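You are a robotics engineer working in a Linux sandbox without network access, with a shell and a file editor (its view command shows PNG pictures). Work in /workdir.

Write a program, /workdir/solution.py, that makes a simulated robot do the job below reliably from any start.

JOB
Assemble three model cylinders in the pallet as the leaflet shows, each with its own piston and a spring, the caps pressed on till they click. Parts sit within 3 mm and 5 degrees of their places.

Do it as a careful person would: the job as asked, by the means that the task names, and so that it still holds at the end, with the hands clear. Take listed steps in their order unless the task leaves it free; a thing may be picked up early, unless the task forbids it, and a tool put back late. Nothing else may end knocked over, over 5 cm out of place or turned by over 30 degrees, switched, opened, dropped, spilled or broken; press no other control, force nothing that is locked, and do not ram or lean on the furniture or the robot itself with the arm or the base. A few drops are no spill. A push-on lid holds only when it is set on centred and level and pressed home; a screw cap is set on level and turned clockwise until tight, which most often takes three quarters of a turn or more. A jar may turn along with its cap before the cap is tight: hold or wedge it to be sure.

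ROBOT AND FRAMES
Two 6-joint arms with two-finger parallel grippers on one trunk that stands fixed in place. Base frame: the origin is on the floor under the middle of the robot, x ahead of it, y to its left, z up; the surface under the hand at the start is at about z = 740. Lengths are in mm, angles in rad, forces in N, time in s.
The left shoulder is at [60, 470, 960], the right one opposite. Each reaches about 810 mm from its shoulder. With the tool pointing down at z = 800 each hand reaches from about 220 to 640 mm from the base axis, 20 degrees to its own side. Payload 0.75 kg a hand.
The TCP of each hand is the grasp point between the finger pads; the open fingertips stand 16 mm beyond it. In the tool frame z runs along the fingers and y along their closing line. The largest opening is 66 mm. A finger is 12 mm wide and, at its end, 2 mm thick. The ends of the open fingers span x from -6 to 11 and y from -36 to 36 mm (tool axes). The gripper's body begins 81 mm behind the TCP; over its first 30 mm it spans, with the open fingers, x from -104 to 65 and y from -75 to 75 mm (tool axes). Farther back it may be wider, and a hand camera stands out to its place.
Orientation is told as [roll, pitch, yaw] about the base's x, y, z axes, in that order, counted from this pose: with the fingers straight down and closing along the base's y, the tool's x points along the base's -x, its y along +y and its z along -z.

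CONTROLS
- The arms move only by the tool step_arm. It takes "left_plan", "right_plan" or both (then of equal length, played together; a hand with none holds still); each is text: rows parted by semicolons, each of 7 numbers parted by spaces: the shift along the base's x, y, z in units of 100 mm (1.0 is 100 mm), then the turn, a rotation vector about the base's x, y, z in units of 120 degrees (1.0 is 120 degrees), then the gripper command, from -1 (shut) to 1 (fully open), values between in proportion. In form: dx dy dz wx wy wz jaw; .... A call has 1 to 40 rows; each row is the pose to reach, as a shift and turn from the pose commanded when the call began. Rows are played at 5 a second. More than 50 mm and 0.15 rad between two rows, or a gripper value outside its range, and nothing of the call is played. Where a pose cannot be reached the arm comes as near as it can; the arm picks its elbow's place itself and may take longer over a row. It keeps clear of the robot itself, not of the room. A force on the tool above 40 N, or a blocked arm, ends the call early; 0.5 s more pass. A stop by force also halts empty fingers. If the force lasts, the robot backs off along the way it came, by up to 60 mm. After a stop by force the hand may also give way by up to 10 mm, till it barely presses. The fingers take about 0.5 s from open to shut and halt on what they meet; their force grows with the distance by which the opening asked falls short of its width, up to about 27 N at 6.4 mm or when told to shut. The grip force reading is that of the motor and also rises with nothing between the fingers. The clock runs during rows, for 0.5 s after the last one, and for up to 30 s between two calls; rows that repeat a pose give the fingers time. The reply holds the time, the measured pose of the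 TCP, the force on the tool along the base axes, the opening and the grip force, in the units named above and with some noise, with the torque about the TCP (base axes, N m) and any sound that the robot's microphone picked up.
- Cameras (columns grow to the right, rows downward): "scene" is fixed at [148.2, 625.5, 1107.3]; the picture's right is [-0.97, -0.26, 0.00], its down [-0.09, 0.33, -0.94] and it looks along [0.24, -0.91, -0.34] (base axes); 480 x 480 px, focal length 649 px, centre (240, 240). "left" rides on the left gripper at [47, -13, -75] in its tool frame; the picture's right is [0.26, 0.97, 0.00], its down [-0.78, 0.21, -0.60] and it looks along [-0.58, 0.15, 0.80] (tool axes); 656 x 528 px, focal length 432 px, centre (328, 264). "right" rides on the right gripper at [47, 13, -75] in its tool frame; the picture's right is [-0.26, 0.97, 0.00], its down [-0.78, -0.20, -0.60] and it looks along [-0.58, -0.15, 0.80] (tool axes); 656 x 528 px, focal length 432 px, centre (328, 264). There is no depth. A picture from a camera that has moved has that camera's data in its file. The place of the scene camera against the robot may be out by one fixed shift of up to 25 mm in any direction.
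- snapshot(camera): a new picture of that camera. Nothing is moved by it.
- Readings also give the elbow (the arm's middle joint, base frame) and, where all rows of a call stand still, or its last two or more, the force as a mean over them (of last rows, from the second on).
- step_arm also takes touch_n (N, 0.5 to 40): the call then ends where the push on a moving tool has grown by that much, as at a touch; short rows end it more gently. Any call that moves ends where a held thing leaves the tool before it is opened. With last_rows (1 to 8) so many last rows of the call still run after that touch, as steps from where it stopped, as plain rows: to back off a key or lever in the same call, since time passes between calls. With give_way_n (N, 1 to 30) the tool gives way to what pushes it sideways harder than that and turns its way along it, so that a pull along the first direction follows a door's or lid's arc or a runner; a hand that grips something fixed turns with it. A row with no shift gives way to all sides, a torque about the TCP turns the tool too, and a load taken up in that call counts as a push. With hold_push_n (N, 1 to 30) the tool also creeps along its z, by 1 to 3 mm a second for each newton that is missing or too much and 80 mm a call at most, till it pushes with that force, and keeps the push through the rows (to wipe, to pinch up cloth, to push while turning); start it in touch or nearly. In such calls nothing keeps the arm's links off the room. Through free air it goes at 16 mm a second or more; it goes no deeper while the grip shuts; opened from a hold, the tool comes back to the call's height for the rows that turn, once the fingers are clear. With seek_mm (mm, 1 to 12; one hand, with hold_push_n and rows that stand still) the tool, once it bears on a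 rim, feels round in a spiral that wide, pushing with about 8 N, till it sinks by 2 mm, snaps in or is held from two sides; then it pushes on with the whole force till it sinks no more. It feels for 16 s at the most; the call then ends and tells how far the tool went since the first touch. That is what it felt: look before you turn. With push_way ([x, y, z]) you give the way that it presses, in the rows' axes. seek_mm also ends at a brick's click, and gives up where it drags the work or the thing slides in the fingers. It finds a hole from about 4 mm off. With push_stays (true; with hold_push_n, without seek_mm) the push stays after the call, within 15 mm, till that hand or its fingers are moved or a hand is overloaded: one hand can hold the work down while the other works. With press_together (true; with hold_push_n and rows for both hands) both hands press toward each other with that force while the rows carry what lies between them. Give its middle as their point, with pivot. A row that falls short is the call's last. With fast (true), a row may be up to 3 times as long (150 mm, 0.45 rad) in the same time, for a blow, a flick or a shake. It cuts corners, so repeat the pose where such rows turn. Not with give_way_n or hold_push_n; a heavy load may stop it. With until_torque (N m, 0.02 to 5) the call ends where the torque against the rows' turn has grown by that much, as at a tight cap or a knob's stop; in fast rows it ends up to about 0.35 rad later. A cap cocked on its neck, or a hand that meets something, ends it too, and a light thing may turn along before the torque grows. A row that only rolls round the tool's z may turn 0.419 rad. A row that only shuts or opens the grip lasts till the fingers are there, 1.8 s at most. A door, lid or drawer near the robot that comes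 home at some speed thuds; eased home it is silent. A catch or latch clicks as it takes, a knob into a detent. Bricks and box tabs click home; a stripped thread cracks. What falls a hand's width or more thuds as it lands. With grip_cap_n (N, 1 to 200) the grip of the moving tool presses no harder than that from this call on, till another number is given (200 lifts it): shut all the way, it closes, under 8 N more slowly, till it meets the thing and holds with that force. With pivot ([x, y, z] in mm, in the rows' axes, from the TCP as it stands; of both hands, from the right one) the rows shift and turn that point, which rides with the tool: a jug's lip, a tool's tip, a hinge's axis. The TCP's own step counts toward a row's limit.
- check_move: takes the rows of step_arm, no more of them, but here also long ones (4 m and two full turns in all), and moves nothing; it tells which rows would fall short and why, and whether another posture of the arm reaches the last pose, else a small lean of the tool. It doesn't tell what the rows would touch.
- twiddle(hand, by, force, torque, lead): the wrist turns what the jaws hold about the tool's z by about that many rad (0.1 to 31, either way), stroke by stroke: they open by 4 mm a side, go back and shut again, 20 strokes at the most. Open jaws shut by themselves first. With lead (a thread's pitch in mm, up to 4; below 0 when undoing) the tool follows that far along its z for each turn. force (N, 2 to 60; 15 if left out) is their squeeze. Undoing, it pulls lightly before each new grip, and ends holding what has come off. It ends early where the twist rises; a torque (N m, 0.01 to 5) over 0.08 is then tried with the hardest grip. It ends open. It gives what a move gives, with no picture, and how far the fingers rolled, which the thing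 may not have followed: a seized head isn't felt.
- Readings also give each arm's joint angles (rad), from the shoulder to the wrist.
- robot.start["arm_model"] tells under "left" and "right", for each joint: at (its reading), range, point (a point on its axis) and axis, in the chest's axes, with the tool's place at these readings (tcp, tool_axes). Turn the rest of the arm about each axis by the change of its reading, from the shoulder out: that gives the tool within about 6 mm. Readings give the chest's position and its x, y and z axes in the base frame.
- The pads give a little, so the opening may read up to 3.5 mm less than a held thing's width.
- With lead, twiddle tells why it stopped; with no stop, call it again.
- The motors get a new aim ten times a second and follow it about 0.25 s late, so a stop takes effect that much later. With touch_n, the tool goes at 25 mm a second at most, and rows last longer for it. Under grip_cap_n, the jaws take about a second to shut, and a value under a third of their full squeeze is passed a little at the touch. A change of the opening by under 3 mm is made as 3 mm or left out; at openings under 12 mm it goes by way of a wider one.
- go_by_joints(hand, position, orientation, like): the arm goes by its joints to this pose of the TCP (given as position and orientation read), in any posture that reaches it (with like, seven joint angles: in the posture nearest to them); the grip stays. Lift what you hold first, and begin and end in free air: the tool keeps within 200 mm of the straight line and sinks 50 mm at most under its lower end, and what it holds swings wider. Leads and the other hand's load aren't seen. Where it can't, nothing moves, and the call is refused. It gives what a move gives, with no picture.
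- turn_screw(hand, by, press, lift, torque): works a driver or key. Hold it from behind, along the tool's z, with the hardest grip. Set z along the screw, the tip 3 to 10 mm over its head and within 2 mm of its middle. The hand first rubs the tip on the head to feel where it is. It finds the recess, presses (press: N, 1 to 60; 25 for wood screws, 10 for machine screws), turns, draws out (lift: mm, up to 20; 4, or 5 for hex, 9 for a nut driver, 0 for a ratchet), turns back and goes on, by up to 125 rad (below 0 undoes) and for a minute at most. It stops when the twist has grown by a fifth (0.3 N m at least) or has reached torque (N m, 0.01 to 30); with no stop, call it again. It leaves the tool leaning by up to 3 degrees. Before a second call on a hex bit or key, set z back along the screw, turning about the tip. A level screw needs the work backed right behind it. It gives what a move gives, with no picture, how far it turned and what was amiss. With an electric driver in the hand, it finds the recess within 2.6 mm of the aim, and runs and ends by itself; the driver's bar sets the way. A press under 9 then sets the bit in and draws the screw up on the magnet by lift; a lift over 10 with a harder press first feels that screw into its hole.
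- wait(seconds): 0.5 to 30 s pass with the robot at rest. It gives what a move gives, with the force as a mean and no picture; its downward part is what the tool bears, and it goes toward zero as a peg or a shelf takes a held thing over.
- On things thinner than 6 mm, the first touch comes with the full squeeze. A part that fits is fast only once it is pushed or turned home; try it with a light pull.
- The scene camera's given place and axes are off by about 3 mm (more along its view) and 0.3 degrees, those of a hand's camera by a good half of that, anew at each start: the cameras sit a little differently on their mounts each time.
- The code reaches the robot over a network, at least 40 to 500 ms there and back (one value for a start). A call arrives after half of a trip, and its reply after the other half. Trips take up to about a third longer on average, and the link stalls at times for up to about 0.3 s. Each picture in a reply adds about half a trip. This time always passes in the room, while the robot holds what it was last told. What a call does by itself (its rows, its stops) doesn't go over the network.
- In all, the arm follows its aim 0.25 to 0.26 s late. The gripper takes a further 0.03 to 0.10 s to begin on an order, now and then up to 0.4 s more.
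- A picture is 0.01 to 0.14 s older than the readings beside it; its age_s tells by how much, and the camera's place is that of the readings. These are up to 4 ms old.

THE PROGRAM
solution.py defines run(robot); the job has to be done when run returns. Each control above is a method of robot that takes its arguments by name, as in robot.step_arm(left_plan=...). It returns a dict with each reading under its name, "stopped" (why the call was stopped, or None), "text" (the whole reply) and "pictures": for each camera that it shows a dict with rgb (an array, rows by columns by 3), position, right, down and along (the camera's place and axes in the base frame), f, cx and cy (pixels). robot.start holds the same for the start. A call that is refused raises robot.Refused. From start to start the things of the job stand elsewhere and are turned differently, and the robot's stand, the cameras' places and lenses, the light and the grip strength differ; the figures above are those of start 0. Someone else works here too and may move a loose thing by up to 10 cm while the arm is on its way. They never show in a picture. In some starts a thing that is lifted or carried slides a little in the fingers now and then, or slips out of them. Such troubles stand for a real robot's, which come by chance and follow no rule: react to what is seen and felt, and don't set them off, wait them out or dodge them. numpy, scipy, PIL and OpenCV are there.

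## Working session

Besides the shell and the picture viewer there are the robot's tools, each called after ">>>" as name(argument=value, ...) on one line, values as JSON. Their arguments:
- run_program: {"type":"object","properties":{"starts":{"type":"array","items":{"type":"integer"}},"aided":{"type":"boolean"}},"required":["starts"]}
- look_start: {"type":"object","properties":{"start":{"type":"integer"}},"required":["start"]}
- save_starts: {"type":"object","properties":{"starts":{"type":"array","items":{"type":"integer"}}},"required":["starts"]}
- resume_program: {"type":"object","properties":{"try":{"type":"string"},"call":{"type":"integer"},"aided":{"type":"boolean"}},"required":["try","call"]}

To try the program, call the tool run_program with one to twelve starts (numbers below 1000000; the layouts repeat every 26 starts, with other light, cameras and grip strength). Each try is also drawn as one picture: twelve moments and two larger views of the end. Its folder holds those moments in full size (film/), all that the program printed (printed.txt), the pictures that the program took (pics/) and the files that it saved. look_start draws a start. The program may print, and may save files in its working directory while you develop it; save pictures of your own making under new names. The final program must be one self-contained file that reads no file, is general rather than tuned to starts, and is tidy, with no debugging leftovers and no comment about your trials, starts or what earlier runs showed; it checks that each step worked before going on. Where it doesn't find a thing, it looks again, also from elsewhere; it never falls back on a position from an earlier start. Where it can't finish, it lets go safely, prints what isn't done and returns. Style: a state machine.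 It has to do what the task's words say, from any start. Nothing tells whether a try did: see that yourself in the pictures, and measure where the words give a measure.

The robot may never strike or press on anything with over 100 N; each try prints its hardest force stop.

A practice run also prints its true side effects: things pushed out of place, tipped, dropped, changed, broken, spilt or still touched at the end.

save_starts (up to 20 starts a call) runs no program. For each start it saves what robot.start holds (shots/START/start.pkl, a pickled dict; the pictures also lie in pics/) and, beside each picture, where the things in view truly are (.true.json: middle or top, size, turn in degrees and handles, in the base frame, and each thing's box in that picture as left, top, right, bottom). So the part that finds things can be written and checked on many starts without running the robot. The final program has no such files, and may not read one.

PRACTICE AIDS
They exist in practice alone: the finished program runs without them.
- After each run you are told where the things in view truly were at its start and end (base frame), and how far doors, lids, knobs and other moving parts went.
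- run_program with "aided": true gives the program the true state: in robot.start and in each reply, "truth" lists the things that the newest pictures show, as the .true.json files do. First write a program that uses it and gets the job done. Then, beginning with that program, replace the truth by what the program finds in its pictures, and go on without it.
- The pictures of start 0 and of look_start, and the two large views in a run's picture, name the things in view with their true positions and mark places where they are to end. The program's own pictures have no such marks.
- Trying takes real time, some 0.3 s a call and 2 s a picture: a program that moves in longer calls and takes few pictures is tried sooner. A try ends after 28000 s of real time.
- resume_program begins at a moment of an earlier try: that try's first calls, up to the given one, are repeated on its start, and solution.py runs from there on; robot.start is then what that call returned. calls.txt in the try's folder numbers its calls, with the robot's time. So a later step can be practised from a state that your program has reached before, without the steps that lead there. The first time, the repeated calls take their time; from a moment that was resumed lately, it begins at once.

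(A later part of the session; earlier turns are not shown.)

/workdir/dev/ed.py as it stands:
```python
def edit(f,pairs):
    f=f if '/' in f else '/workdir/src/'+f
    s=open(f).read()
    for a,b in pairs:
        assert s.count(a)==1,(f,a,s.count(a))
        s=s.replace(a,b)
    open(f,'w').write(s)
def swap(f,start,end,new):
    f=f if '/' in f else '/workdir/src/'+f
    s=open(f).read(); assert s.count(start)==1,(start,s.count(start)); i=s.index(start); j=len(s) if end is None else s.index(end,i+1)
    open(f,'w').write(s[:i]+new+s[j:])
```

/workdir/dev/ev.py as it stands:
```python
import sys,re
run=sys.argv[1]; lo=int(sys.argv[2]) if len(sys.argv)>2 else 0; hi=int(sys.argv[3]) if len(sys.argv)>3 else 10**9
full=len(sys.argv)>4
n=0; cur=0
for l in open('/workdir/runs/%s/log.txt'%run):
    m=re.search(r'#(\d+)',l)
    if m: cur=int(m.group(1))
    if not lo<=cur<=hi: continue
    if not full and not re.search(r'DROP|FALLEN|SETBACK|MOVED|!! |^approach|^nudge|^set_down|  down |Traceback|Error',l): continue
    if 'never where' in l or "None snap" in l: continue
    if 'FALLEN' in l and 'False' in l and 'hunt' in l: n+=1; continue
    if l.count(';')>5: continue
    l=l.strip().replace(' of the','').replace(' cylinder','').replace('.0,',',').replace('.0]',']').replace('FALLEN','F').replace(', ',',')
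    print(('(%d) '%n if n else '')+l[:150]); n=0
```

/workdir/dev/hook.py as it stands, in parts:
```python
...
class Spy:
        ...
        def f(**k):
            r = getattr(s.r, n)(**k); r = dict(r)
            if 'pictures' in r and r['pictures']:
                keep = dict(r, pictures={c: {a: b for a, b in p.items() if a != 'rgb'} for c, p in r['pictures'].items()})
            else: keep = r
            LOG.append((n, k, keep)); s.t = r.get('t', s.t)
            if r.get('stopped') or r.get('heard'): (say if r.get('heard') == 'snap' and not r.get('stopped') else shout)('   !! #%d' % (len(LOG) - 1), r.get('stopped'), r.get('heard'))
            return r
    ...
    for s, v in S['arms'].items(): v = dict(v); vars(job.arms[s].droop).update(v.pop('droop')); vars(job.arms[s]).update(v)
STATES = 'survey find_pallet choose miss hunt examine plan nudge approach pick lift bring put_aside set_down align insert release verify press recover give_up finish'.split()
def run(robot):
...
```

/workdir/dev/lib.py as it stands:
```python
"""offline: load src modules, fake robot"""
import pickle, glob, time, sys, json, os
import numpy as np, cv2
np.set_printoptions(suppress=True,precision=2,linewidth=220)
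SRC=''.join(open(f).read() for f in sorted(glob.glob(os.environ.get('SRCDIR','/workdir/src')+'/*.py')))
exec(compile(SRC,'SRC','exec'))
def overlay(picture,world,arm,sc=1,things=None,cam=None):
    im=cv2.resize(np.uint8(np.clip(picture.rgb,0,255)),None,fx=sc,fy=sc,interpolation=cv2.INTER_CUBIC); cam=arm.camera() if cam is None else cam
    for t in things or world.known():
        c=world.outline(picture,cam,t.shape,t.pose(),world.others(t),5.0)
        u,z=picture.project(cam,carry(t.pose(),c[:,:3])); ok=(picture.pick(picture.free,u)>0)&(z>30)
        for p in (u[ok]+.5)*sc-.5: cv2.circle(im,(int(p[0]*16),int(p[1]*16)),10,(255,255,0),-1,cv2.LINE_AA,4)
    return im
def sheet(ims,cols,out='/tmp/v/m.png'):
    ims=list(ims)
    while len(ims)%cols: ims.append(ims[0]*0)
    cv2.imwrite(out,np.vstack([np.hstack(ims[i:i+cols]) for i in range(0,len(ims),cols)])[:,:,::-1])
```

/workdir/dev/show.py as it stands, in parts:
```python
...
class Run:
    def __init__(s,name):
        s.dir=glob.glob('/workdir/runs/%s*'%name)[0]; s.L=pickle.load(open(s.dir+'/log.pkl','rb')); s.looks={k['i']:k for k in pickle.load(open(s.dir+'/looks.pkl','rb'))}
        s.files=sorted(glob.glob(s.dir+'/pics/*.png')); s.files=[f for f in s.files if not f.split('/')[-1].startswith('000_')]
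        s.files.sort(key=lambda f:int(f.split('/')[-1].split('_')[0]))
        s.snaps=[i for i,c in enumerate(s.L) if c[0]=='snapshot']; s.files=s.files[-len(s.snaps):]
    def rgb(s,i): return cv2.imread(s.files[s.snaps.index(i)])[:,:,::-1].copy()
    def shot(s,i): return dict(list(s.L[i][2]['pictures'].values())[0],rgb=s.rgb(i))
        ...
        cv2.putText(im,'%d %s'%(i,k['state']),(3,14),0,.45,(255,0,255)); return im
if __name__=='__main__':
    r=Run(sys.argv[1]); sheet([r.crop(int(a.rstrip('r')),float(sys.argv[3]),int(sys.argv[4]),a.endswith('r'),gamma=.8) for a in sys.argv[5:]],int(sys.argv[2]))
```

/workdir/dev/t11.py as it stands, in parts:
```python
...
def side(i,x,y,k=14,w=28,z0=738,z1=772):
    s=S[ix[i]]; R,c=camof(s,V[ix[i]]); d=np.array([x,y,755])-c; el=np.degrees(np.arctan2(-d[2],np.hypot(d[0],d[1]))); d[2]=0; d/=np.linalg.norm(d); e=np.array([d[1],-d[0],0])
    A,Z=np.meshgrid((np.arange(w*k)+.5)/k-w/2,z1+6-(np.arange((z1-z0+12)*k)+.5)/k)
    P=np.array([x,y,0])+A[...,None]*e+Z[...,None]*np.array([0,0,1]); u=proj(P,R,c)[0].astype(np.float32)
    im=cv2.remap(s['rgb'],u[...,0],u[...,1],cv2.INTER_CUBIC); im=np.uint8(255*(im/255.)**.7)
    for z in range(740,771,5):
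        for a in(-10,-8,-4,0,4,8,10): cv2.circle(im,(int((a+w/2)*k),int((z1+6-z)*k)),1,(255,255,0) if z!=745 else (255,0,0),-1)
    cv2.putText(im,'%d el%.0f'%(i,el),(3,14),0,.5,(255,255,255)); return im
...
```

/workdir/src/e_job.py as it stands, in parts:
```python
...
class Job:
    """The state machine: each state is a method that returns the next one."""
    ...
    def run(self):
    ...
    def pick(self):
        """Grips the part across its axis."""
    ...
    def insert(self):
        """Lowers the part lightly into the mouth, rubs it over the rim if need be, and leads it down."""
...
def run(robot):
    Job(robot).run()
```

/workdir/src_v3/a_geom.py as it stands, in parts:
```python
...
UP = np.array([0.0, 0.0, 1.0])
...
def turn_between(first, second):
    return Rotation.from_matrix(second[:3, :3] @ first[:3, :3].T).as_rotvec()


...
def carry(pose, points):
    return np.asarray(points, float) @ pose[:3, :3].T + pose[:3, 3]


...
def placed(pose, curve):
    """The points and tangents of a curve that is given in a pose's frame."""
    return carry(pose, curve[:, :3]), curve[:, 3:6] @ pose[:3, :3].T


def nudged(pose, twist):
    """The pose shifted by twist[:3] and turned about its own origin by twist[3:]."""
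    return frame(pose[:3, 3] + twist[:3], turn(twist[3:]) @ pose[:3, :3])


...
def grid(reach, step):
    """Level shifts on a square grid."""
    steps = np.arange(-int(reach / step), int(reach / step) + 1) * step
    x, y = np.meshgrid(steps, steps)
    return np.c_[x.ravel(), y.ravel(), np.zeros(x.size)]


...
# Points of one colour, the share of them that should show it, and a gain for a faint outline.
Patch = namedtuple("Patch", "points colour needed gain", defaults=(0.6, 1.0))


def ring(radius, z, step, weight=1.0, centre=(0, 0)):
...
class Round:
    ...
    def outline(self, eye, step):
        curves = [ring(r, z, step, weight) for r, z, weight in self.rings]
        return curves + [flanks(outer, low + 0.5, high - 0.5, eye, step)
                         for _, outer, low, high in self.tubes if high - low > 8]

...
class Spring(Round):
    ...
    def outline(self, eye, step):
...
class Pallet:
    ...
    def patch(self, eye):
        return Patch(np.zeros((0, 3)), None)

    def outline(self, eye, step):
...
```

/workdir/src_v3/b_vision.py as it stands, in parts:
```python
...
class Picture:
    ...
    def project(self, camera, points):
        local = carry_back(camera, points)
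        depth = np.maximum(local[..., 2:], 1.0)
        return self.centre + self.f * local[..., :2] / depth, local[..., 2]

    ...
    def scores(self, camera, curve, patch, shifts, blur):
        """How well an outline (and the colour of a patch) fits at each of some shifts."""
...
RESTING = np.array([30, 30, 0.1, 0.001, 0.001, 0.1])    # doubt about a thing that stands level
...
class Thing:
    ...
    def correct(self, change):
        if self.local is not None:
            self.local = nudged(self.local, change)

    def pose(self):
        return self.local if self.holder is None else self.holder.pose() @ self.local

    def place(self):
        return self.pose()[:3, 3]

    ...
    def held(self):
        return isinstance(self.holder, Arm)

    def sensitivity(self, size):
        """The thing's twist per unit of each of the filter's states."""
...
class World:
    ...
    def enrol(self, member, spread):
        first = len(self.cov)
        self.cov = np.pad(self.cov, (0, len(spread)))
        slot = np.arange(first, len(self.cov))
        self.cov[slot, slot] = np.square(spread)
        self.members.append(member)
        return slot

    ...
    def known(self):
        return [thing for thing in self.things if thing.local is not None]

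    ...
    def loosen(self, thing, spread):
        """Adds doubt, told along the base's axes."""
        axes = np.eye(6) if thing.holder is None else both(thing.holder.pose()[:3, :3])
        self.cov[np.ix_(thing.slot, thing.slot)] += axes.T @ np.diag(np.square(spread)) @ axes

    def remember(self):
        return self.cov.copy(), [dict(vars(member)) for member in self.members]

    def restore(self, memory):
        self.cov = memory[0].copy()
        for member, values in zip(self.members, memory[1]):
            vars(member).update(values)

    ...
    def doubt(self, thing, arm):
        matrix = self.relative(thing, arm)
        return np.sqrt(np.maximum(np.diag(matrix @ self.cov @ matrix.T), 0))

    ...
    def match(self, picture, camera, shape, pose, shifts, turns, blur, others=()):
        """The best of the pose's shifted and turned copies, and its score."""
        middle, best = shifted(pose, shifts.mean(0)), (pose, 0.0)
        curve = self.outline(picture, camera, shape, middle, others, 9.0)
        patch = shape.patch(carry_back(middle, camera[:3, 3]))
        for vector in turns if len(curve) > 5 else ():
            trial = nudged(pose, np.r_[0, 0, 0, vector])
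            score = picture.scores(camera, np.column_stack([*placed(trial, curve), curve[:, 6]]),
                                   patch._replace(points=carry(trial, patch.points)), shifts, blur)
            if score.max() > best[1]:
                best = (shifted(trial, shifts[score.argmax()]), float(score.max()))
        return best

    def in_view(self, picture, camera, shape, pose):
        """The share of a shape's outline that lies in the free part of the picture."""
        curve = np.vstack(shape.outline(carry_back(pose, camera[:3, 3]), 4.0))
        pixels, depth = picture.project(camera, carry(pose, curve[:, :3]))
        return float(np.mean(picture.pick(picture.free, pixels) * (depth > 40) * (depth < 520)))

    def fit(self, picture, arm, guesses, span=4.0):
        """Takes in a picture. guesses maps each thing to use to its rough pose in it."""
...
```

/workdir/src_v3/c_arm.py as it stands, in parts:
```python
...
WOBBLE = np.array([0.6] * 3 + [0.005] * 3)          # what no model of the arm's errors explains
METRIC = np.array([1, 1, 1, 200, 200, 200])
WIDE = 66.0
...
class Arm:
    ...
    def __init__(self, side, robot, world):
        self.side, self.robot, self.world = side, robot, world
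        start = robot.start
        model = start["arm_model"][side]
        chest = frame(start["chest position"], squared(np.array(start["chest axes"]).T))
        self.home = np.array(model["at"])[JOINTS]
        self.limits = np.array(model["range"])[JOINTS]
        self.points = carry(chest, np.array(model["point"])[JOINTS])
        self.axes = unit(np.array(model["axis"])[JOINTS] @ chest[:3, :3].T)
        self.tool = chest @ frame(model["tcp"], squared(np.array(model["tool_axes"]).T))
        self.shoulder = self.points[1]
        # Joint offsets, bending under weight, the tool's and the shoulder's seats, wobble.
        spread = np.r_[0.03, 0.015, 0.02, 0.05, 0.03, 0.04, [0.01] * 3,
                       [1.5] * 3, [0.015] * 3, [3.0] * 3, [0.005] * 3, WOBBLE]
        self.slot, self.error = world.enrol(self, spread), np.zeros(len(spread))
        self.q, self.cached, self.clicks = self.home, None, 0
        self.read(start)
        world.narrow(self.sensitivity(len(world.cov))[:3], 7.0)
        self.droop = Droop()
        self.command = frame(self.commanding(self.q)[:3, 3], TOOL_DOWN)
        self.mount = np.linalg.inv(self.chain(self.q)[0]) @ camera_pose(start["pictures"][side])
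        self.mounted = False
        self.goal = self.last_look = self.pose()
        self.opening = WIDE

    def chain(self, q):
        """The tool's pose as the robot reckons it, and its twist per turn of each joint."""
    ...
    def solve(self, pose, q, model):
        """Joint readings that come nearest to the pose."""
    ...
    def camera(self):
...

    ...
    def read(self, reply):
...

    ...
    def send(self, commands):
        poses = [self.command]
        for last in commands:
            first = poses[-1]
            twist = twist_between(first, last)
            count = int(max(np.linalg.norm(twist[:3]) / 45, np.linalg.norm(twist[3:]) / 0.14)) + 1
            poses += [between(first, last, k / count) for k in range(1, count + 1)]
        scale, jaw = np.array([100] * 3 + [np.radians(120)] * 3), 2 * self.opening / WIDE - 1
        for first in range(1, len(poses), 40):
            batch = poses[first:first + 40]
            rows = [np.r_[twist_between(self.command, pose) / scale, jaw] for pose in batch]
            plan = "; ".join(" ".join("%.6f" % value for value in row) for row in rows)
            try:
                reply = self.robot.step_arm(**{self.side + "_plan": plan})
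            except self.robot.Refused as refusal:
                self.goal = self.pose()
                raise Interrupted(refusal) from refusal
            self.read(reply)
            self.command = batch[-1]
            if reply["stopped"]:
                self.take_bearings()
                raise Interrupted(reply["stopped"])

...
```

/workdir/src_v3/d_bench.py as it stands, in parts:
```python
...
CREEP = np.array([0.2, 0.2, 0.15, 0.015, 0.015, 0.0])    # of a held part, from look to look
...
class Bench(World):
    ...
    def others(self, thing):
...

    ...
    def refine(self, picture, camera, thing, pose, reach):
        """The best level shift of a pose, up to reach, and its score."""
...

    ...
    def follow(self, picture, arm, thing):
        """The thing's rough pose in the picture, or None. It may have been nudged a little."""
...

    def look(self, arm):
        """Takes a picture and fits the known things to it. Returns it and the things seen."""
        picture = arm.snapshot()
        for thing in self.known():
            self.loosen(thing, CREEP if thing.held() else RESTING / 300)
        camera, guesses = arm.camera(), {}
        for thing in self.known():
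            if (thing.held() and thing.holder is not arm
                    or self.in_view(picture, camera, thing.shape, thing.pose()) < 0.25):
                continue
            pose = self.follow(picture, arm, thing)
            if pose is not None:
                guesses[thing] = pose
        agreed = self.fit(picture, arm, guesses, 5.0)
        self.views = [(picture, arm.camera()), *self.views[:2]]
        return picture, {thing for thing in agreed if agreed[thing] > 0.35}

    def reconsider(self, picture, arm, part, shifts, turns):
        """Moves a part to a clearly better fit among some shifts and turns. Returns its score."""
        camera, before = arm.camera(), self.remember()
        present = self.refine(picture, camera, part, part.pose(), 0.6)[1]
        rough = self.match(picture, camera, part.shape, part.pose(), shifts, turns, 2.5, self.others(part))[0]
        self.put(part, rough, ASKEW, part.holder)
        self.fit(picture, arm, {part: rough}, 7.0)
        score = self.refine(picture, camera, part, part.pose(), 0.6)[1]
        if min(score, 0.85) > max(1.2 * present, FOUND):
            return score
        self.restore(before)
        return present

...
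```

View /tmp/v/m.png

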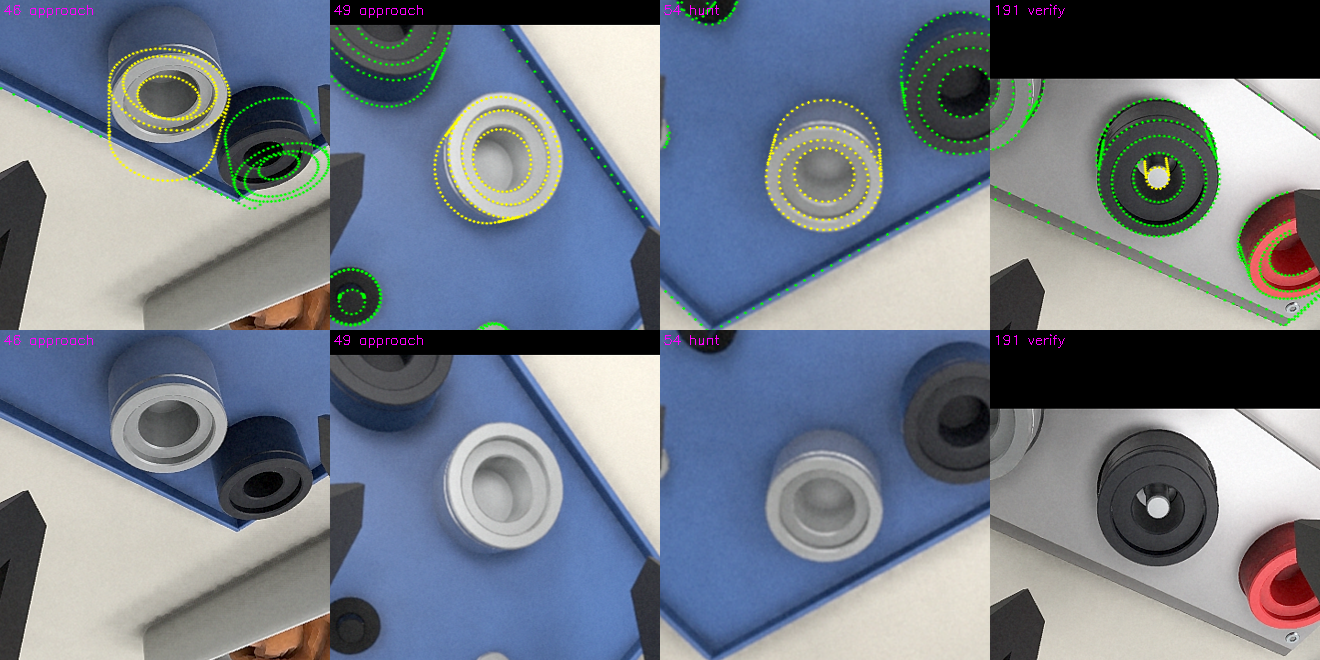

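```bash
cd /workdir && python3 dev/ev.py 022_start333 46 72 full | cut -c1-170; python3 dev/ev.py 022_start230 18 40 full | cut -c1-170;  python3 dev/ev.py 022_start127 18 80 full | cut -c1-170; python3 dev/ev.py 022_start436 44 64 full | cut -c1-170
```

```text
look #46 r n1 gap 65.9 part s0.39 a-1.00 host s-1.00 a-1.00 d[ 0.1  0.  -0.  -0.   0. ]
F #46 approach 6s ([418,103,765],91) [([405,103,757],0)]
SETBACK #46 approach silver body: it is out fingers' reach
plan #46 t=174 silver body
approach #46 t=174 left lean 55 open 52 aside 1 sl91
look #49 l n4 gap 65.5 part s0.30 a0.16 host s-1.00 a-1.00 d[-1.1 -2.6  0.7  0.2 -0.3]
F #49 approach 7s ([413,107,758],0) [([405,103,757],0)]
pick #49 t=197
look #52 l n1 gap 51.9 part s0.05 a-1.00 host s-1.00 a-1.00 d[ 0.  -0.1 -0.   0.   0. ]
miss #52 t=220
hunt #52 t=220
look #54 l n4 gap 65.5
F #54 hunt 23s ([411,107,758],0) [([405,103,757],0)]
examine #54 t=226
look #56 l n6 gap 65.5
F #56 examine 16s ([411,107,758],0) [([405,103,757],0)]
plan #56 t=252 silver body
approach #56 t=252 right lean 28 open 52 aside None sl0
look #59 r n1 gap 65.9 part s0.16 a-1.00 host s-1.00 a-1.00 d[ 0.1  0.  -0.   0.   0. ]
F #59 approach 8s ([416,103,765],90) [([405,103,757],0)]
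SETBACK #59 approach silver body: it is out fingers' reach
plan #59 t=284 silver body
approach #59 t=284 left lean 55 open 52 aside 1 sl90
look #62 l n4 gap 65.5 part s0.31 a-1.00 host s-1.00 a-1.00 d[-0.3  0.3  0.   0.  -0. ]
F #62 approach 8s ([411,106,758],0) [([405,103,757],0)]
pick #62 t=309
look #65 l n2 gap 51.9 part s0.06 a-1.00 host s0.30 a0.36 d[-0.1  0.2  0.  -0.  -0. ]
ease #66 err [-1.   0.  -1.2] F0
lift #69 t=354
look #71 l n1 gap 38.2 part s0.05 a-1.00 host s0.02 a-1.00 d[0. 0. 0. 0. 0.]
MOVED #71 lift silver body 0.02->0.50 d[-5.3  0.1  2.4  0.8  0. ]
set_down #71 t=357
down 0.6s lam 55 tool 50 head -90 tilt 5 at [305. 230. 742.] low 740
look #18 r n3 gap 66.0
look #20 r n4 gap 66.0
look #22 r n5 gap 66.0
choose #22 t=81
plan #22 t=81 red body
approach #22 t=81 right lean 10 open 52 aside None sl0
look #24 r n1 gap 66.0 part s0.57 a0.33 host s-1.00 a-1.00 d[-1.6 -6.6 -0.   0.  -0. ]
F #24 approach 6s ([417,37,757],0) [([405,50,757],0)]
pick #24 t=87
look #27 r n2 gap 52.0 part s0.47 a0.28 host s-1.00 a-1.00 d[-0.2 -0.2 -0.   0.  -0. ]
miss #27 t=102
hunt #27 t=102
look #30 l n5 gap 66.0
F #30 hunt 12s ([417,44,758],0) [([405,50,757],0)]
examine #30 t=117
look #32 l n4 gap 66.0
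F #32 examine 14s ([416,48,758],0) [([405,50,757],0)]
plan #32 t=132 red body
approach #32 t=132 right lean 10 open 52 aside None sl0
look #35 r n4 gap 66.0 part s0.76 a0.71 host s-1.00 a-1.00 d[ 2.7 -4.3 -0.1 -0.   0. ]
pick #35 t=161
look #38 r n4 gap 52.0 part s0.68 a0.74 host s-1.00 a-1.00 d[-0.3 -0.2 -0.1 -0.  -0. ]
ease #39 err [ 0.1 -1.4 -1.7] F1
look #18 r n3 gap 65.9
look #20 r n5 gap 65.9
look #22 r n6 gap 65.9
choose #22 t=89
plan #22 t=89 red body
approach #22 t=89 left lean 10 open 52 aside None sl0
look #25 l n3 gap 65.9 part s0.60 a0.37 host s-1.00 a-1.00 d[ 1.4 -0.3  0.   0.  -0. ]
pick #25 t=101
look #28 l n2 gap 52.2 part s0.03 a-1.00 host s-1.00 a-1.00 d[ 0.7 -0.5 -0.  -0.  -0. ]
miss #28 t=112
hunt #28 t=112
look #30 l n5 gap 65.9
F #30 hunt 12s ([396,157,758],0) [([386,155,757],0)]
examine #30 t=116
look #32 l n4 gap 65.9
F #32 examine 14s ([396,157,758],0) [([386,155,757],0)]
plan #32 t=133 red body
approach #32 t=133 left lean 10 open 52 aside None sl0
look #34 l n4 gap 65.9 part s0.72 a0.37 host s-1.00 a-1.00 d[-0.4  0.2  0.  -0.  -0. ]
pick #34 t=151
look #37 l n4 gap 52.2 part s0.60 a0.45 host s-1.00 a-1.00 d[ 0.3 -0.1  0.1 -0.  -0. ]
ease #38 err [ 0.4 -0.  -0.4] F2
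lift #39 t=174
look #41 l n3 gap 38.5 part s0.74 a0.69 host s-1.00 a-1.00 d[ 1.6  0.5 -1.3 -0.9 -0.3] off[  5.6 136.3  29.9] sl1.3
same 0.76 0.78
bring #41 t=176
look #43 l n2 gap 38.9 part s0.74 a0.69 host s0.37 a0.84 d[ 0.1 -0.1  0.1  0.3  0.2] off[ 4.3 -5.2 51.3] sl0.4
same 0.75 0.75
align #43 t=183
look #46 l n2 gap 38.5 part s0.77 a0.71 host s0.40 a0.87 d[-0.  -0.   0.   0.1 -0.1] off[ 1.2  0.4 28.6] sl0.0
same 0.77 0.77
look #48 l n2 gap 38.5 part s0.76 a0.73 host s0.40 a0.79 d[-0.  0.  0. -0.  0.] off[ 0.3  0.3 28. ] sl0.0
same 0.76 0.76
insert #48 t=202
glide #49 err [-0.3  0.6  1.3] F2  off[-0.3  0.7 20.3] sl0.2
ease #50 err [-0.1  0.8  1.3] F1  off[-0.1  0.8 14.8] sl0.1
release #50 t=214
verify #53 t=220
look #54 l n2 gap 65.5 part s0.82 a0.76 host s0.70 a0.87 d[-0.1  0.5  0.1 -0.1 -0.2] off[-0.1  0.5 15.1] sl0.3
same 0.84 0.84
choose #54 t=220
plan #54 t=220 silver body
approach #54 t=220 left lean 20 open 52 aside None sl0
look #56 l n4 gap 65.5 part s0.58 a0.49 host s-1.00 a-1.00 d[ 0.4  0.   0.  -0.  -0. ]
pick #56 t=226
look #59 l n3 gap 51.4 part s0.47 a0.35 host s-1.00 a-1.00 d[ 0.1 -0.1  0.  -0.   0. ]
ease #60 err [0.2 0.4 0. ] F1
lift #61 t=249
look #63 l n3 gap 38.5 part s0.48 a0.44 host s-1.00 a-1.00 d[ 0.4  0.5 -1.4 -0.7 -0.2] off[ 35.2 314.1  30. ] sl0.6
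same 0.59 0.71
bring #63 t=251
put_aside #63 t=251
SETBACK #63 put_aside silver body: it would not stay straight in the fingers
set_down #63 t=251
down 0.3s lam 20 tool 20 head -85 tilt 1 at [289. 361. 740.] low 740
look #65 l n5 gap 38.5 part s0.59 a0.48 host s0.37 a0.47 d[ 0.3  0.1 -0.3 -0.3  0.1]
same 0.59 0.64
down 0.3s lam 20 tool 20 head -85 tilt 1 at [289. 361. 740.] low 740
ease #68 err [ 4.2 -1.8  3.9] F8
look #72 l n5 gap 65.9 part s0.37 a0.36 host s0.40 a0.53 d[ 0.9 -0.8  0.  -0.   0. ]
plan #72 t=282 silver body
approach #72 t=282 left lean 24 open 52 aside None sl0
look #74 l n6 gap 65.9 part s0.45 a0.39 host s0.41 a0.47 d[-0.1 -0.1  0.  -0.   0. ]
pick #74 t=286
look #77 l n4 gap 52.2 part s0.35 a0.32 host s0.37 a0.47 d[ 0.2  0.1  0.  -0.  -0. ]
miss #77 t=297
hunt #77 t=297
look #79 l n3 gap 65.9
F #79 hunt 23s ([293,360,753],0) [([283,358,752],0)]
examine #79 t=304
ease #44 err [0.4 0.3 1.2] F2  off[ 0.3  0.2 14.7] sl0.1
release #44 t=168
verify #47 t=173
look #48 l n2 gap 66.0 part s0.84 a0.83 host s0.67 a0.95 d[ 0.2 -0.1  0.1  0.   0. ] off[ 0.2 -0.1 15.1] sl0.0
same 0.85 0.85
choose #48 t=173
plan #48 t=173 silver body
approach #48 t=173 left lean 28 open 52 aside None sl0
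look #50 l n5 gap 66.0 part s0.76 a0.79 host s-1.00 a-1.00 d[-0.6  0.   0.  -0.  -0. ]
pick #50 t=179
look #53 l n4 gap 52.0 part s0.74 a0.76 host s-1.00 a-1.00 d[-0.3  0.1  0.  -0.  -0. ]
ease #54 err [ 0.7 -0.5  0.4] F1
lift #55 t=199
look #57 l n2 gap 38.9 part s0.66 a0.79 host s-1.00 a-1.00 d[ 0.   0.2  0.3 -0.2 -0.3] off[ 23.1 308.   29.5] sl0.6
same 0.70 0.70
bring #57 t=201
look #59 l n3 gap 38.9 part s0.61 a0.78 host s0.18 a-1.00 d[ 0.1  0.   0.1 -0.  -0.1] off[-0.  -0.8 56.2] sl0.3
same 0.63 0.63
SETBACK #59 bring silver body: the pallet is not to be seen
!! #60 stopped in row 5 (left hand): the held thing left the tool; the commanded pose is now the measured one None
recover #60 t=212
SETBACK #61 recover silver body: the hand was stopped again and again
verify #62 t=216
look #63 l n5 gap 66.0 part s-1.00 a-1.00 host s-1.00 a-1.00 d[0. 0. 0. 0. 0.] off[ 0.  0. 15.] sl0.0
same 0.00 0.19
```

```bash
cd /workdir && python3 dev/show.py 022_start127 3 0 520 6 8 25 37 59 77
```

```text
(no output)
```

View /tmp/v/m.png

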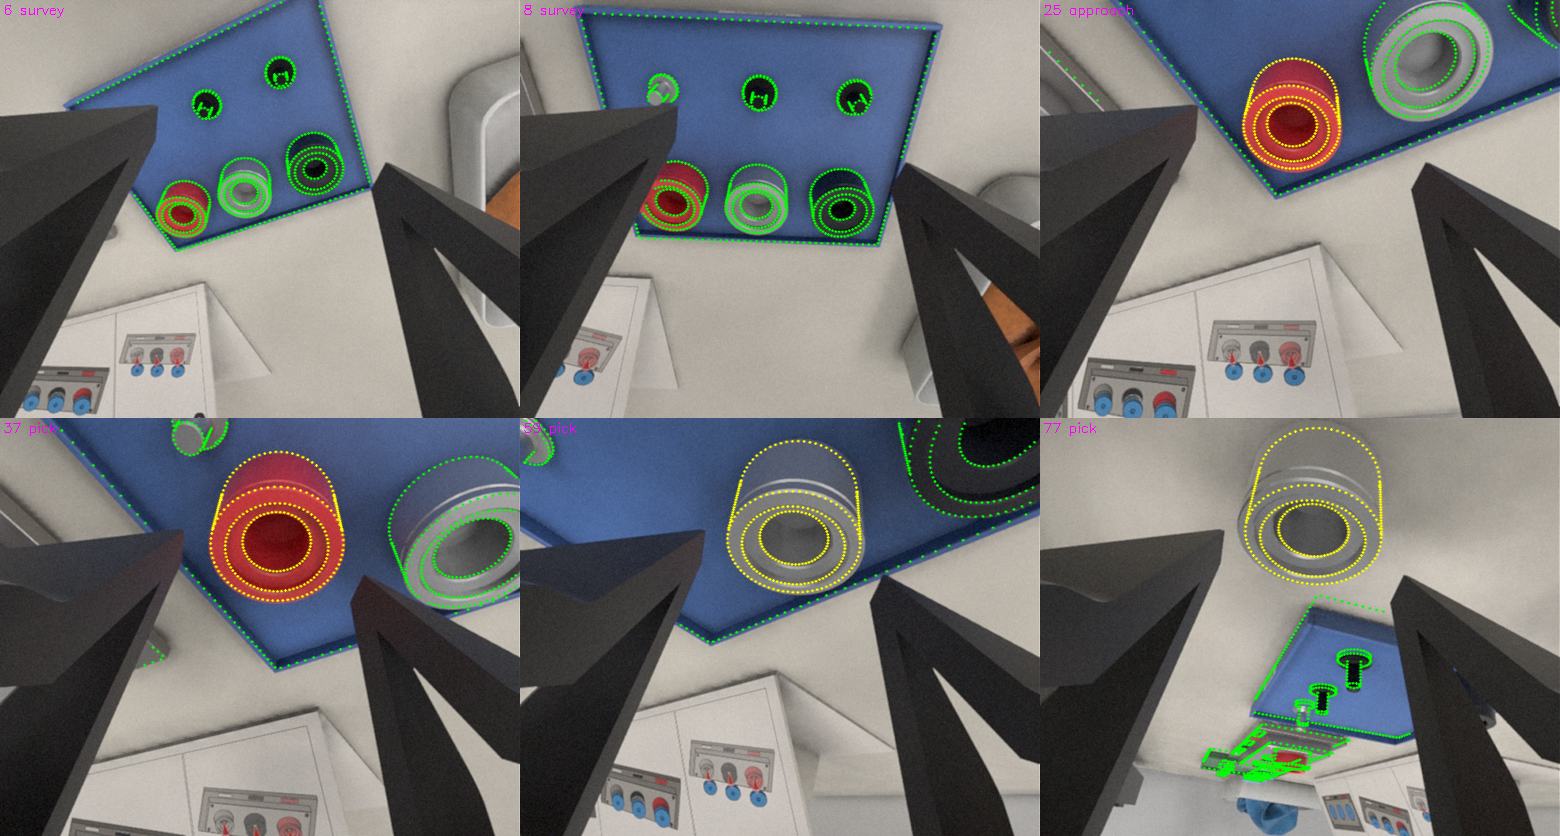

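```bash
cd /workdir && cat dev/lib.py | head -30; cat > dev/replay.py <<'E'
"""open-loop replay of a recorded run through the present src: follows the recorded snapshots"""
from show import *
class End(Exception): pass
class Player:
    class Refused(Exception): pass
    def __init__(s,r,stop):
        s.r=r; s.start=r.L[0][2]; s.i=0; s.stop=stop; s.last=s.start; s.job=None
    def step_arm(s,**k):
        L=s.r.L
        if s.i+1<len(L) and L[s.i+1][0]=='step_arm' and list(L[s.i+1][1])==list(k): s.i+=1; s.last=L[s.i][2]; return s.last
        return dict(s.last,stopped=None,heard=None)
    def snapshot(s,camera):
        L=s.r.L
        while s.i+1<len(L) and L[s.i+1][0]!='snapshot': s.i+=1; s.last=L[s.i][2]
        s.i+=1
        if s.i>=len(L) or s.i>s.stop: raise End('end')
        if L[s.i][1]['camera']!=camera: raise End('diverged at %d'%s.i)
        s.job.arms[camera].read(dict(s.last,heard=None))
        return dict(pictures={camera:s.r.shot(s.i)})
def replay(name,stop=10**6,on_look=None,strict=True):
    r=Run(name); p=Player(r,stop); job=Job(p); p.job=job; job.now=None
    look=job.bench.look
    def look2(arm):
        out=look(arm)
        if strict and p.i in r.looks and r.looks[p.i]['state']!=job.now: raise End('state %s not %s at %d'%(job.now,r.looks[p.i]['state'],p.i))
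        if on_look: on_look(job,p,arm,*out)
        return out
    job.bench.look=look2
    for n in 'survey find_pallet choose miss hunt examine plan nudge approach pick lift bring put_aside set_down align insert release verify press recover give_up finish'.split():
        def wrap(n,f):
            def g(*a): job.now=n; return f(*a)
            return g
        setattr(job,n,wrap(n,getattr(job,n)))
    try: job.run(); why='done'
    except End as e: why=str(e)
    return r,job,p,why
def overlay(job,arm,pic,px=656,txt=''):
    b=job.bench; cam=arm.camera(); z=px/656
    im=cv2.resize(np.uint8(255*(pic.rgb/255)**.8),None,fx=z,fy=z,interpolation=cv2.INTER_CUBIC)
    for t in b.known():
        cv=b.outline(pic,cam,t.shape,t.pose(),b.others(t),6.0); u,zz=pic.project(cam,carry(t.pose(),cv[:,:3])); u=u[(pic.pick(pic.free,u)>0)&(zz>20)]
        for q in (u+.5)*z-.5: cv2.circle(im,(int(q[0]*16),int(q[1]*16)),12,(255,255,0) if t is job.part else (0,255,0),-1,cv2.LINE_AA,4)
    cv2.putText(im,txt,(3,14),0,.45,(255,0,255)); return im
if __name__=='__main__':
    def on(job,p,arm,pic,seen):
        b=job.bench; sc={t.name[:9]:round(b.refine(pic,arm.camera(),t,t.pose(),.6)[1],2) for t in b.known() if b.in_view(pic,arm.camera(),t.shape,t.pose())>.3}
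        t=job.part if job.part and job.part.local is not None else b.known()[0] if b.known() else None
        print(p.i,job.now,arm.side[0],len(seen),sc,t and b.doubt(t,arm)[:3].round(1),'err',(arm.pose()[:3,3]-arm.chain(arm.q)[0][:3,3]).round(1),np.degrees(turn_between(arm.chain(arm.q)[0],arm.pose())).round(1))
    print(replay(sys.argv[1],int(sys.argv[2]),on)[3])
E
python3 dev/replay.py 022_start333 47; python3 dev/replay.py 022_start230 28
```

```text
"""offline: load src modules, fake robot"""
import pickle, glob, time, sys, json, os
import numpy as np, cv2
np.set_printoptions(suppress=True,precision=2,linewidth=220)
SRC=''.join(open(f).read() for f in sorted(glob.glob(os.environ.get('SRCDIR','/workdir/src')+'/*.py')))
exec(compile(SRC,'SRC','exec'))
def overlay(picture,world,arm,sc=1,things=None,cam=None):
    im=cv2.resize(np.uint8(np.clip(picture.rgb,0,255)),None,fx=sc,fy=sc,interpolation=cv2.INTER_CUBIC); cam=arm.camera() if cam is None else cam
    for t in things or world.known():
        c=world.outline(picture,cam,t.shape,t.pose(),world.others(t),5.0)
        u,z=picture.project(cam,carry(t.pose(),c[:,:3])); ok=(picture.pick(picture.free,u)>0)&(z>30)
        for p in (u[ok]+.5)*sc-.5: cv2.circle(im,(int(p[0]*16),int(p[1]*16)),10,(255,255,0),-1,cv2.LINE_AA,4)
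    return im
def sheet(ims,cols,out='/tmp/v/m.png'):
    ims=list(ims)
    while len(ims)%cols: ims.append(ims[0]*0)
    cv2.imwrite(out,np.vstack([np.hstack(ims[i:i+cols]) for i in range(0,len(ims),cols)])[:,:,::-1])
3 survey l 0 {} None err [0. 0. 0.] [0. 0. 0.]
6 survey l 1 {'blue tray': 0.93} [0.5 0.1 0.6] err [ 1.8 -0.6  5.7] [ 0.8 -1.3 -1.4]
8 survey l 7 {'blue tray': 0.96, 'red body': 0.85, 'piston of': 0.65, 'black bod': 0.78, 'silver bo': 0.78} [0.2 0.1 0.2] err [ 2.4 -1.8  4.8] [ 0.4 -0.8 -2. ]
11 survey r 0 {} [22.4 14.1 17. ] err [0. 0. 0.] [0. 0. 0.]
14 survey r 1 {'green tra': 0.9} [12.3  7.3  1.9] err [ 5.8 -2.9  5.4] [-2.5 -1.   2.2]
16 survey r 7 {'green tra': 0.93, 'spring of': 0.71, 'cap of th': 0.86} [11.3  6.8  1.7] err [ 6.4 -0.3  4.6] [-1.9 -0.7  2.4]
18 find_pallet r 3 {'green tra': 0.29, 'spring of': 0.28, 'cap of th': 0.9} [9.8 6.8 2.8] err [4.4 2.5 4.4] [-1.3 -1.7  1.7]
20 find_pallet r 6 {'blue tray': 0.92, 'pallet': 0.8, 'red body': 0.89, 'black bod': 0.75, 'piston of': 0.43, 'silver bo': 0.74} [0.3 0.6 0.4] err [ 9.2 -2.2 -0.9] [-1.5 -1.7  1.3]
23 approach l 4 {'blue tray': 0.48, 'red body': 0.88, 'piston of': 0.72, 'silver bo': 0.83} [0.1 0.1 0.2] err [ 5.1 -1.2 -0.5] [ 1.  -0.3 -1.2]
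26 pick l 3 {'red body': 0.84, 'silver bo': 0.61} [0.1 0.1 0.1] err [ 4.7 -1.  -0.9] [ 1.1 -0.5 -1.4]
32 lift l 3 {'red body': 0.81, 'silver bo': 0.6} [0.1 0.1 0.1] err [ 4.5 -1.1 -0.9] [ 1.  -0.5 -1.3]
34 bring l 2 {'pallet': 0.46, 'red body': 0.79} [0.1 0.1 0.1] err [ 6.8  0.2 -1.2] [ 0.7 -1.3 -0.5]
37 align l 2 {'pallet': 0.44, 'red body': 0.77} [0.1 0.1 0.1] err [ 6.5 -0.  -1.2] [ 0.7 -1.3 -0.6]
43 verify l 5 {'green tra': 0.68, 'pallet': 0.76, 'red body': 0.85, 'cap of th': 0.75} [0.1 0.1 0.2] err [ 6.2 -0.2 -1.4] [ 0.5 -1.4 -0.7]
46 approach r 1 {'blue tray': 0.41, 'piston of': 0.02, 'black bod': 0.0, 'silver bo': 0.03} [1.2 1.3 1.3] err [ 7.2  0.7 -7.8] [-1.7 -2.3  0.4]
end
3 survey l 0 {} None err [0. 0. 0.] [0. 0. 0.]
6 survey l 1 {'blue tray': 0.89} [0.2 0.1 0.9] err [ 8.9 -2.9  4.7] [-0.9 -1.6 -7.5]
8 survey l 6 {'blue tray': 0.89, 'red body': 0.77, 'piston of': 0.67, 'black bod': 0.76, 'silver bo': 0.75} [0.2 0.1 0.2] err [10.2 -5.5  1.5] [-0.3 -1.2 -8.6]
11 survey r 0 {} [22.3 14.  16.9] err [0. 0. 0.] [0. 0. 0.]
14 survey r 1 {'green tra': 0.91} [12.8  7.5  2.2] err [-0.2 -1.8  6.3] [-1.2  0.8  2.3]
16 survey r 7 {'green tra': 0.89, 'spring of': 0.71, 'cap of th': 0.85} [11.7  7.   2. ] err [ 2.9 -1.5  6. ] [-0.5  0.9  3.2]
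18 find_pallet r 3 {'green tra': 0.34, 'cap of th': 0.42, 'spring of': 0.7} [9.9 7.  2.7] err [ 1.4 -1.6  7.8] [-1.3  0.7  2.8]
20 find_pallet r 4 {'blue tray': 0.6, 'pallet': 0.82, 'red body': 0.91, 'black bod': 0.1, 'silver bo': 0.67} [0.5 0.7 0.5] err [11.6 -8.6  0.1] [-2.3  0.9  1.5]
22 find_pallet r 5 {'green tra': 0.29, 'pallet': 0.83, 'spring of': 0.51} [0.7 0.5 0.8] err [13.2 -7.6  0.6] [-2.8  0.6  1.2]
24 approach r 1 {'blue tray': 0.57, 'red body': 0.61, 'black bod': 0.01, 'silver bo': 0.5, 'piston of': 0.0} [0.3 0.2 0.6] err [ 16.3 -13.7 -10.5] [-3.7  0.2  1.1]
27 pick r 2 {'blue tray': 0.51, 'red body': 0.47, 'silver bo': 0.44} [0.2 0.1 0.4] err [ 16.3 -15.2  -9.5] [-3.8  0.3  1.1]
end
```

```bash
cd /workdir && python3 - <<'E'
import sys; sys.path.insert(0,'dev')
from replay import *
ims=[]
for name,idx in (('022_start230',(18,20,24)),('022_start333',(18,20,46))):
    def on(job,p,arm,pic,seen):
        if p.i in idx: ims.append(overlay(job,arm,pic,560,'%s %d'%(name,p.i)))
    replay(name,max(idx)+1,on)
sheet(ims,3)
E
```

```text
(no output)
```

View /tmp/v/m.png

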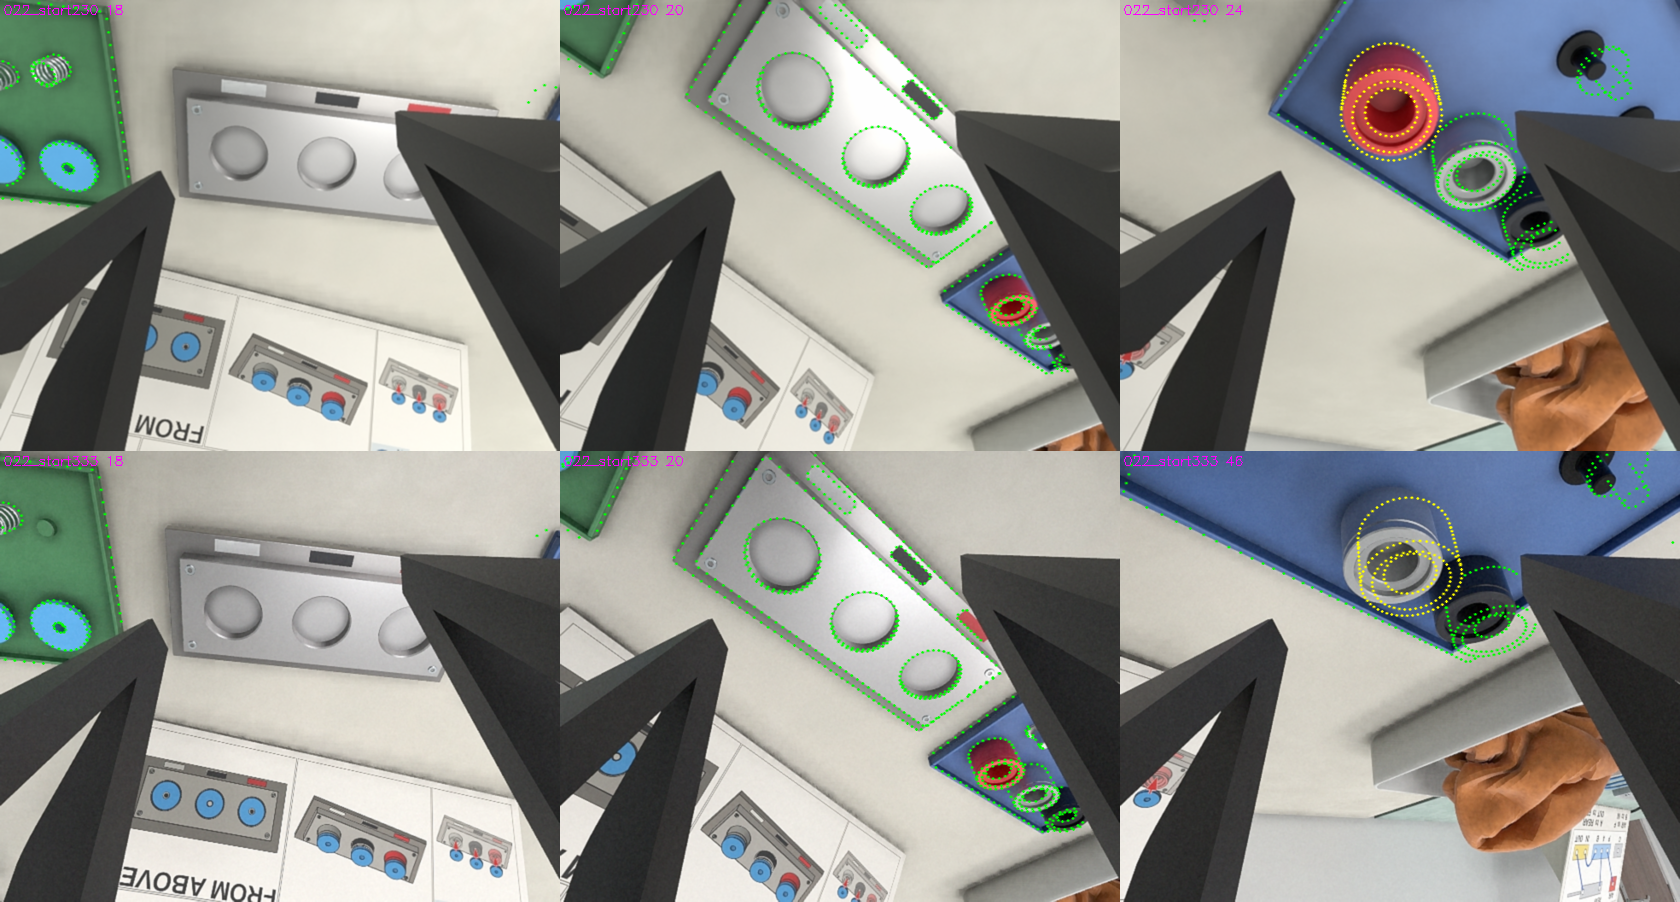

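```bash
cd /workdir && python3 - <<'E'
import sys; sys.path.insert(0,'dev')
from ed import *
swap('d_bench.py','    def look(self, arm):','    def reconsider(','''    def track(self, picture, arm, things):
        """Fits things to a picture. Returns for each how much of its outline then agrees."""
        guesses = {thing: self.follow(picture, arm, thing) for thing in things}
        agreed = self.fit(picture, arm, {thing: pose for thing, pose in guesses.items() if pose is not None}, 5.0)
        return {thing: agreed.get(thing, 0.0) for thing in things}

    def relocate(self, picture, arm, things):
        """Doubts what was learnt of the arm, and moves it to where these things fit best together."""
        camera, total = arm.camera(), 0
        shifts = np.vstack([grid(16, 1.3) + UP * z for z in range(-15, 16, 3)])
        for thing in things:
            curve = self.outline(picture, camera, thing.shape, thing.pose(), self.others(thing), 12.0)
            if len(curve) > 5:
                total = total + picture.scores(camera, posed(thing.pose(), curve), PLAIN_PATCH, shifts, 2.5)
            if thing.holder is None:
                self.loosen(thing, RESTING * [0.03, 0.03, 0, 0, 0, 0.05])
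        self.cov[arm.slot, arm.slot] += (0.35 * ERRORS) ** 2
        matrix = arm.sensitivity(len(self.cov))[:, arm.slot]
        link = (matrix * ERRORS ** 2).T
        twist = np.r_[-shifts[np.argmax(total)] * np.any(total), 0, 0, 0]
        arm.correct(link @ np.linalg.solve(matrix @ link, twist))

    def look(self, arm):
        """Takes a picture and fits the known things to it. Returns it and the things seen."""
        picture, camera = arm.snapshot(), arm.camera()
        for thing in self.known():
            self.loosen(thing, CREEP if thing.held() else RESTING / 300)
        shown = {thing: self.in_view(picture, camera, thing.shape, thing.pose()) for thing in self.known()
                 if thing.holder is arm or not thing.held()}
        things, before = [thing for thing in shown if shown[thing] > 0.25], self.remember()
        sizes = {thing: shown[thing] * min(thing.shape.reach, 50) / np.linalg.norm(thing.place() - camera[:3, 3])
                 for thing in things if not thing.held()}

        def quality(agreed):
            return sum(agreed[thing] * sizes[thing] for thing in sizes) / (sum(sizes.values()) + 1e-9)
        agreed = self.track(picture, arm, things)
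        self.note = (quality(agreed), None, sum(sizes.values()))
        if sum(sizes.values()) > 0.15 and quality(agreed) < 0.6:
            first = self.remember()
            self.restore(before)
            self.relocate(picture, arm, sizes)
            again = self.track(picture, arm, things)
            self.note = (quality(agreed), quality(again), sum(sizes.values()))
            if quality(again) > max(quality(agreed) + 0.12, 0.45):
                agreed = again
            else:
                self.restore(first)
        self.views = [(picture, arm.camera()), *self.views[:2]]
        return picture, {thing for thing in agreed if agreed[thing] > 0.35}

''')
edit('c_arm.py',[('''        # Joint offsets, bending under weight, the tool's and the shoulder's seats, wobble.
        spread = np.r_[0.03, 0.015, 0.02, 0.05, 0.03, 0.04, [0.01] * 3,
                       [1.5] * 3, [0.015] * 3, [3.0] * 3, [0.005] * 3, WOBBLE]
        self.slot, self.error = world.enrol(self, spread), np.zeros(len(spread))
''','''        self.slot, self.error = world.enrol(self, ERRORS), np.zeros(len(ERRORS))
'''),('''METRIC = np.array(''','''# Doubt about the joints' offsets, their bending, the tool's and the shoulder's seats, and wobble.
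ERRORS = np.r_[0.03, 0.015, 0.02, 0.05, 0.03, 0.04, [0.01] * 3,
               [1.5] * 3, [0.015] * 3, [3.0] * 3, [0.005] * 3, WOBBLE]
METRIC = np.array(''')])
edit('a_geom.py',[('''def nudged(pose, twist):''','''def posed(pose, curve):
    return np.column_stack([*placed(pose, curve), curve[:, 6]])


def nudged(pose, twist):'''),('''defaults=(0.6, 1.0))
''','''defaults=(0.6, 1.0))
PLAIN_PATCH = Patch(np.zeros((0, 3)), None)
'''),('''        return Patch(np.zeros((0, 3)), None)
''','''        return PLAIN_PATCH
''')])
edit('b_vision.py',[('''picture.scores(camera, np.column_stack([*placed(trial, curve), curve[:, 6]]),''','''picture.scores(camera, posed(trial, curve),''')])
E
cat > dev/t42.py <<'E'
"""replay: quality of looks, relocations"""
from replay import *
for name in sys.argv[2:]:
    Q=[];out=[]
    def on(job,p,arm,pic,seen):
        a,b,s=job.bench.note
        took=b is not None and b>max(a+.12,.45)
        if s>.15: Q.append(b if took else a)
        if took or (s>.15 and a<.45): out.append('%d%s%s %.2f>%.2f%s'%(p.i,arm.side[0],job.now[:4],a,b,'*' if took else ''))
    t0=time.time(); r,job,p,why=replay(name,int(sys.argv[1]),on)
    print(name,why,'n%d q %.2f min %.2f'%(len(Q),np.mean(Q),np.min(Q)),'%.0fs'%(time.time()-t0),' | '.join(out),flush=True)
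E
python3 dev/t42.py 100 022_start333 022_start230 022_start127 022_start436 & python3 dev/t42.py 100 022_start25 022_start42 022_start46 022_start539; wait
```

```text
022_start333 diverged at 49 n9 q 0.81 min 0.70 50s 46rappr 0.20>0.85*
022_start25 end n16 q 0.73 min 0.34 68s 56rlift 0.34>0.33
022_start42 end n21 q 0.79 min 0.69 82s 
022_start230 end n23 q 0.73 min 0.61 111s 24rappr 0.27>0.75* | 90lset_ 0.48>0.79*
022_start46 state align not verify at 97 n20 q 0.73 min 0.42 64s 32llift 0.42>0.43
022_start127 state set_down not align at 46 n12 q 0.70 min 0.26 102s 25lappr 0.53>0.83* | 28lpick 0.26>0.26 | 41llift 0.54>0.67*
022_start539 state hunt not lift at 59 n11 q 0.84 min 0.70 61s 
022_start436 end n22 q 0.75 min 0.43 51s 59lbrin 0.43>0.41
```

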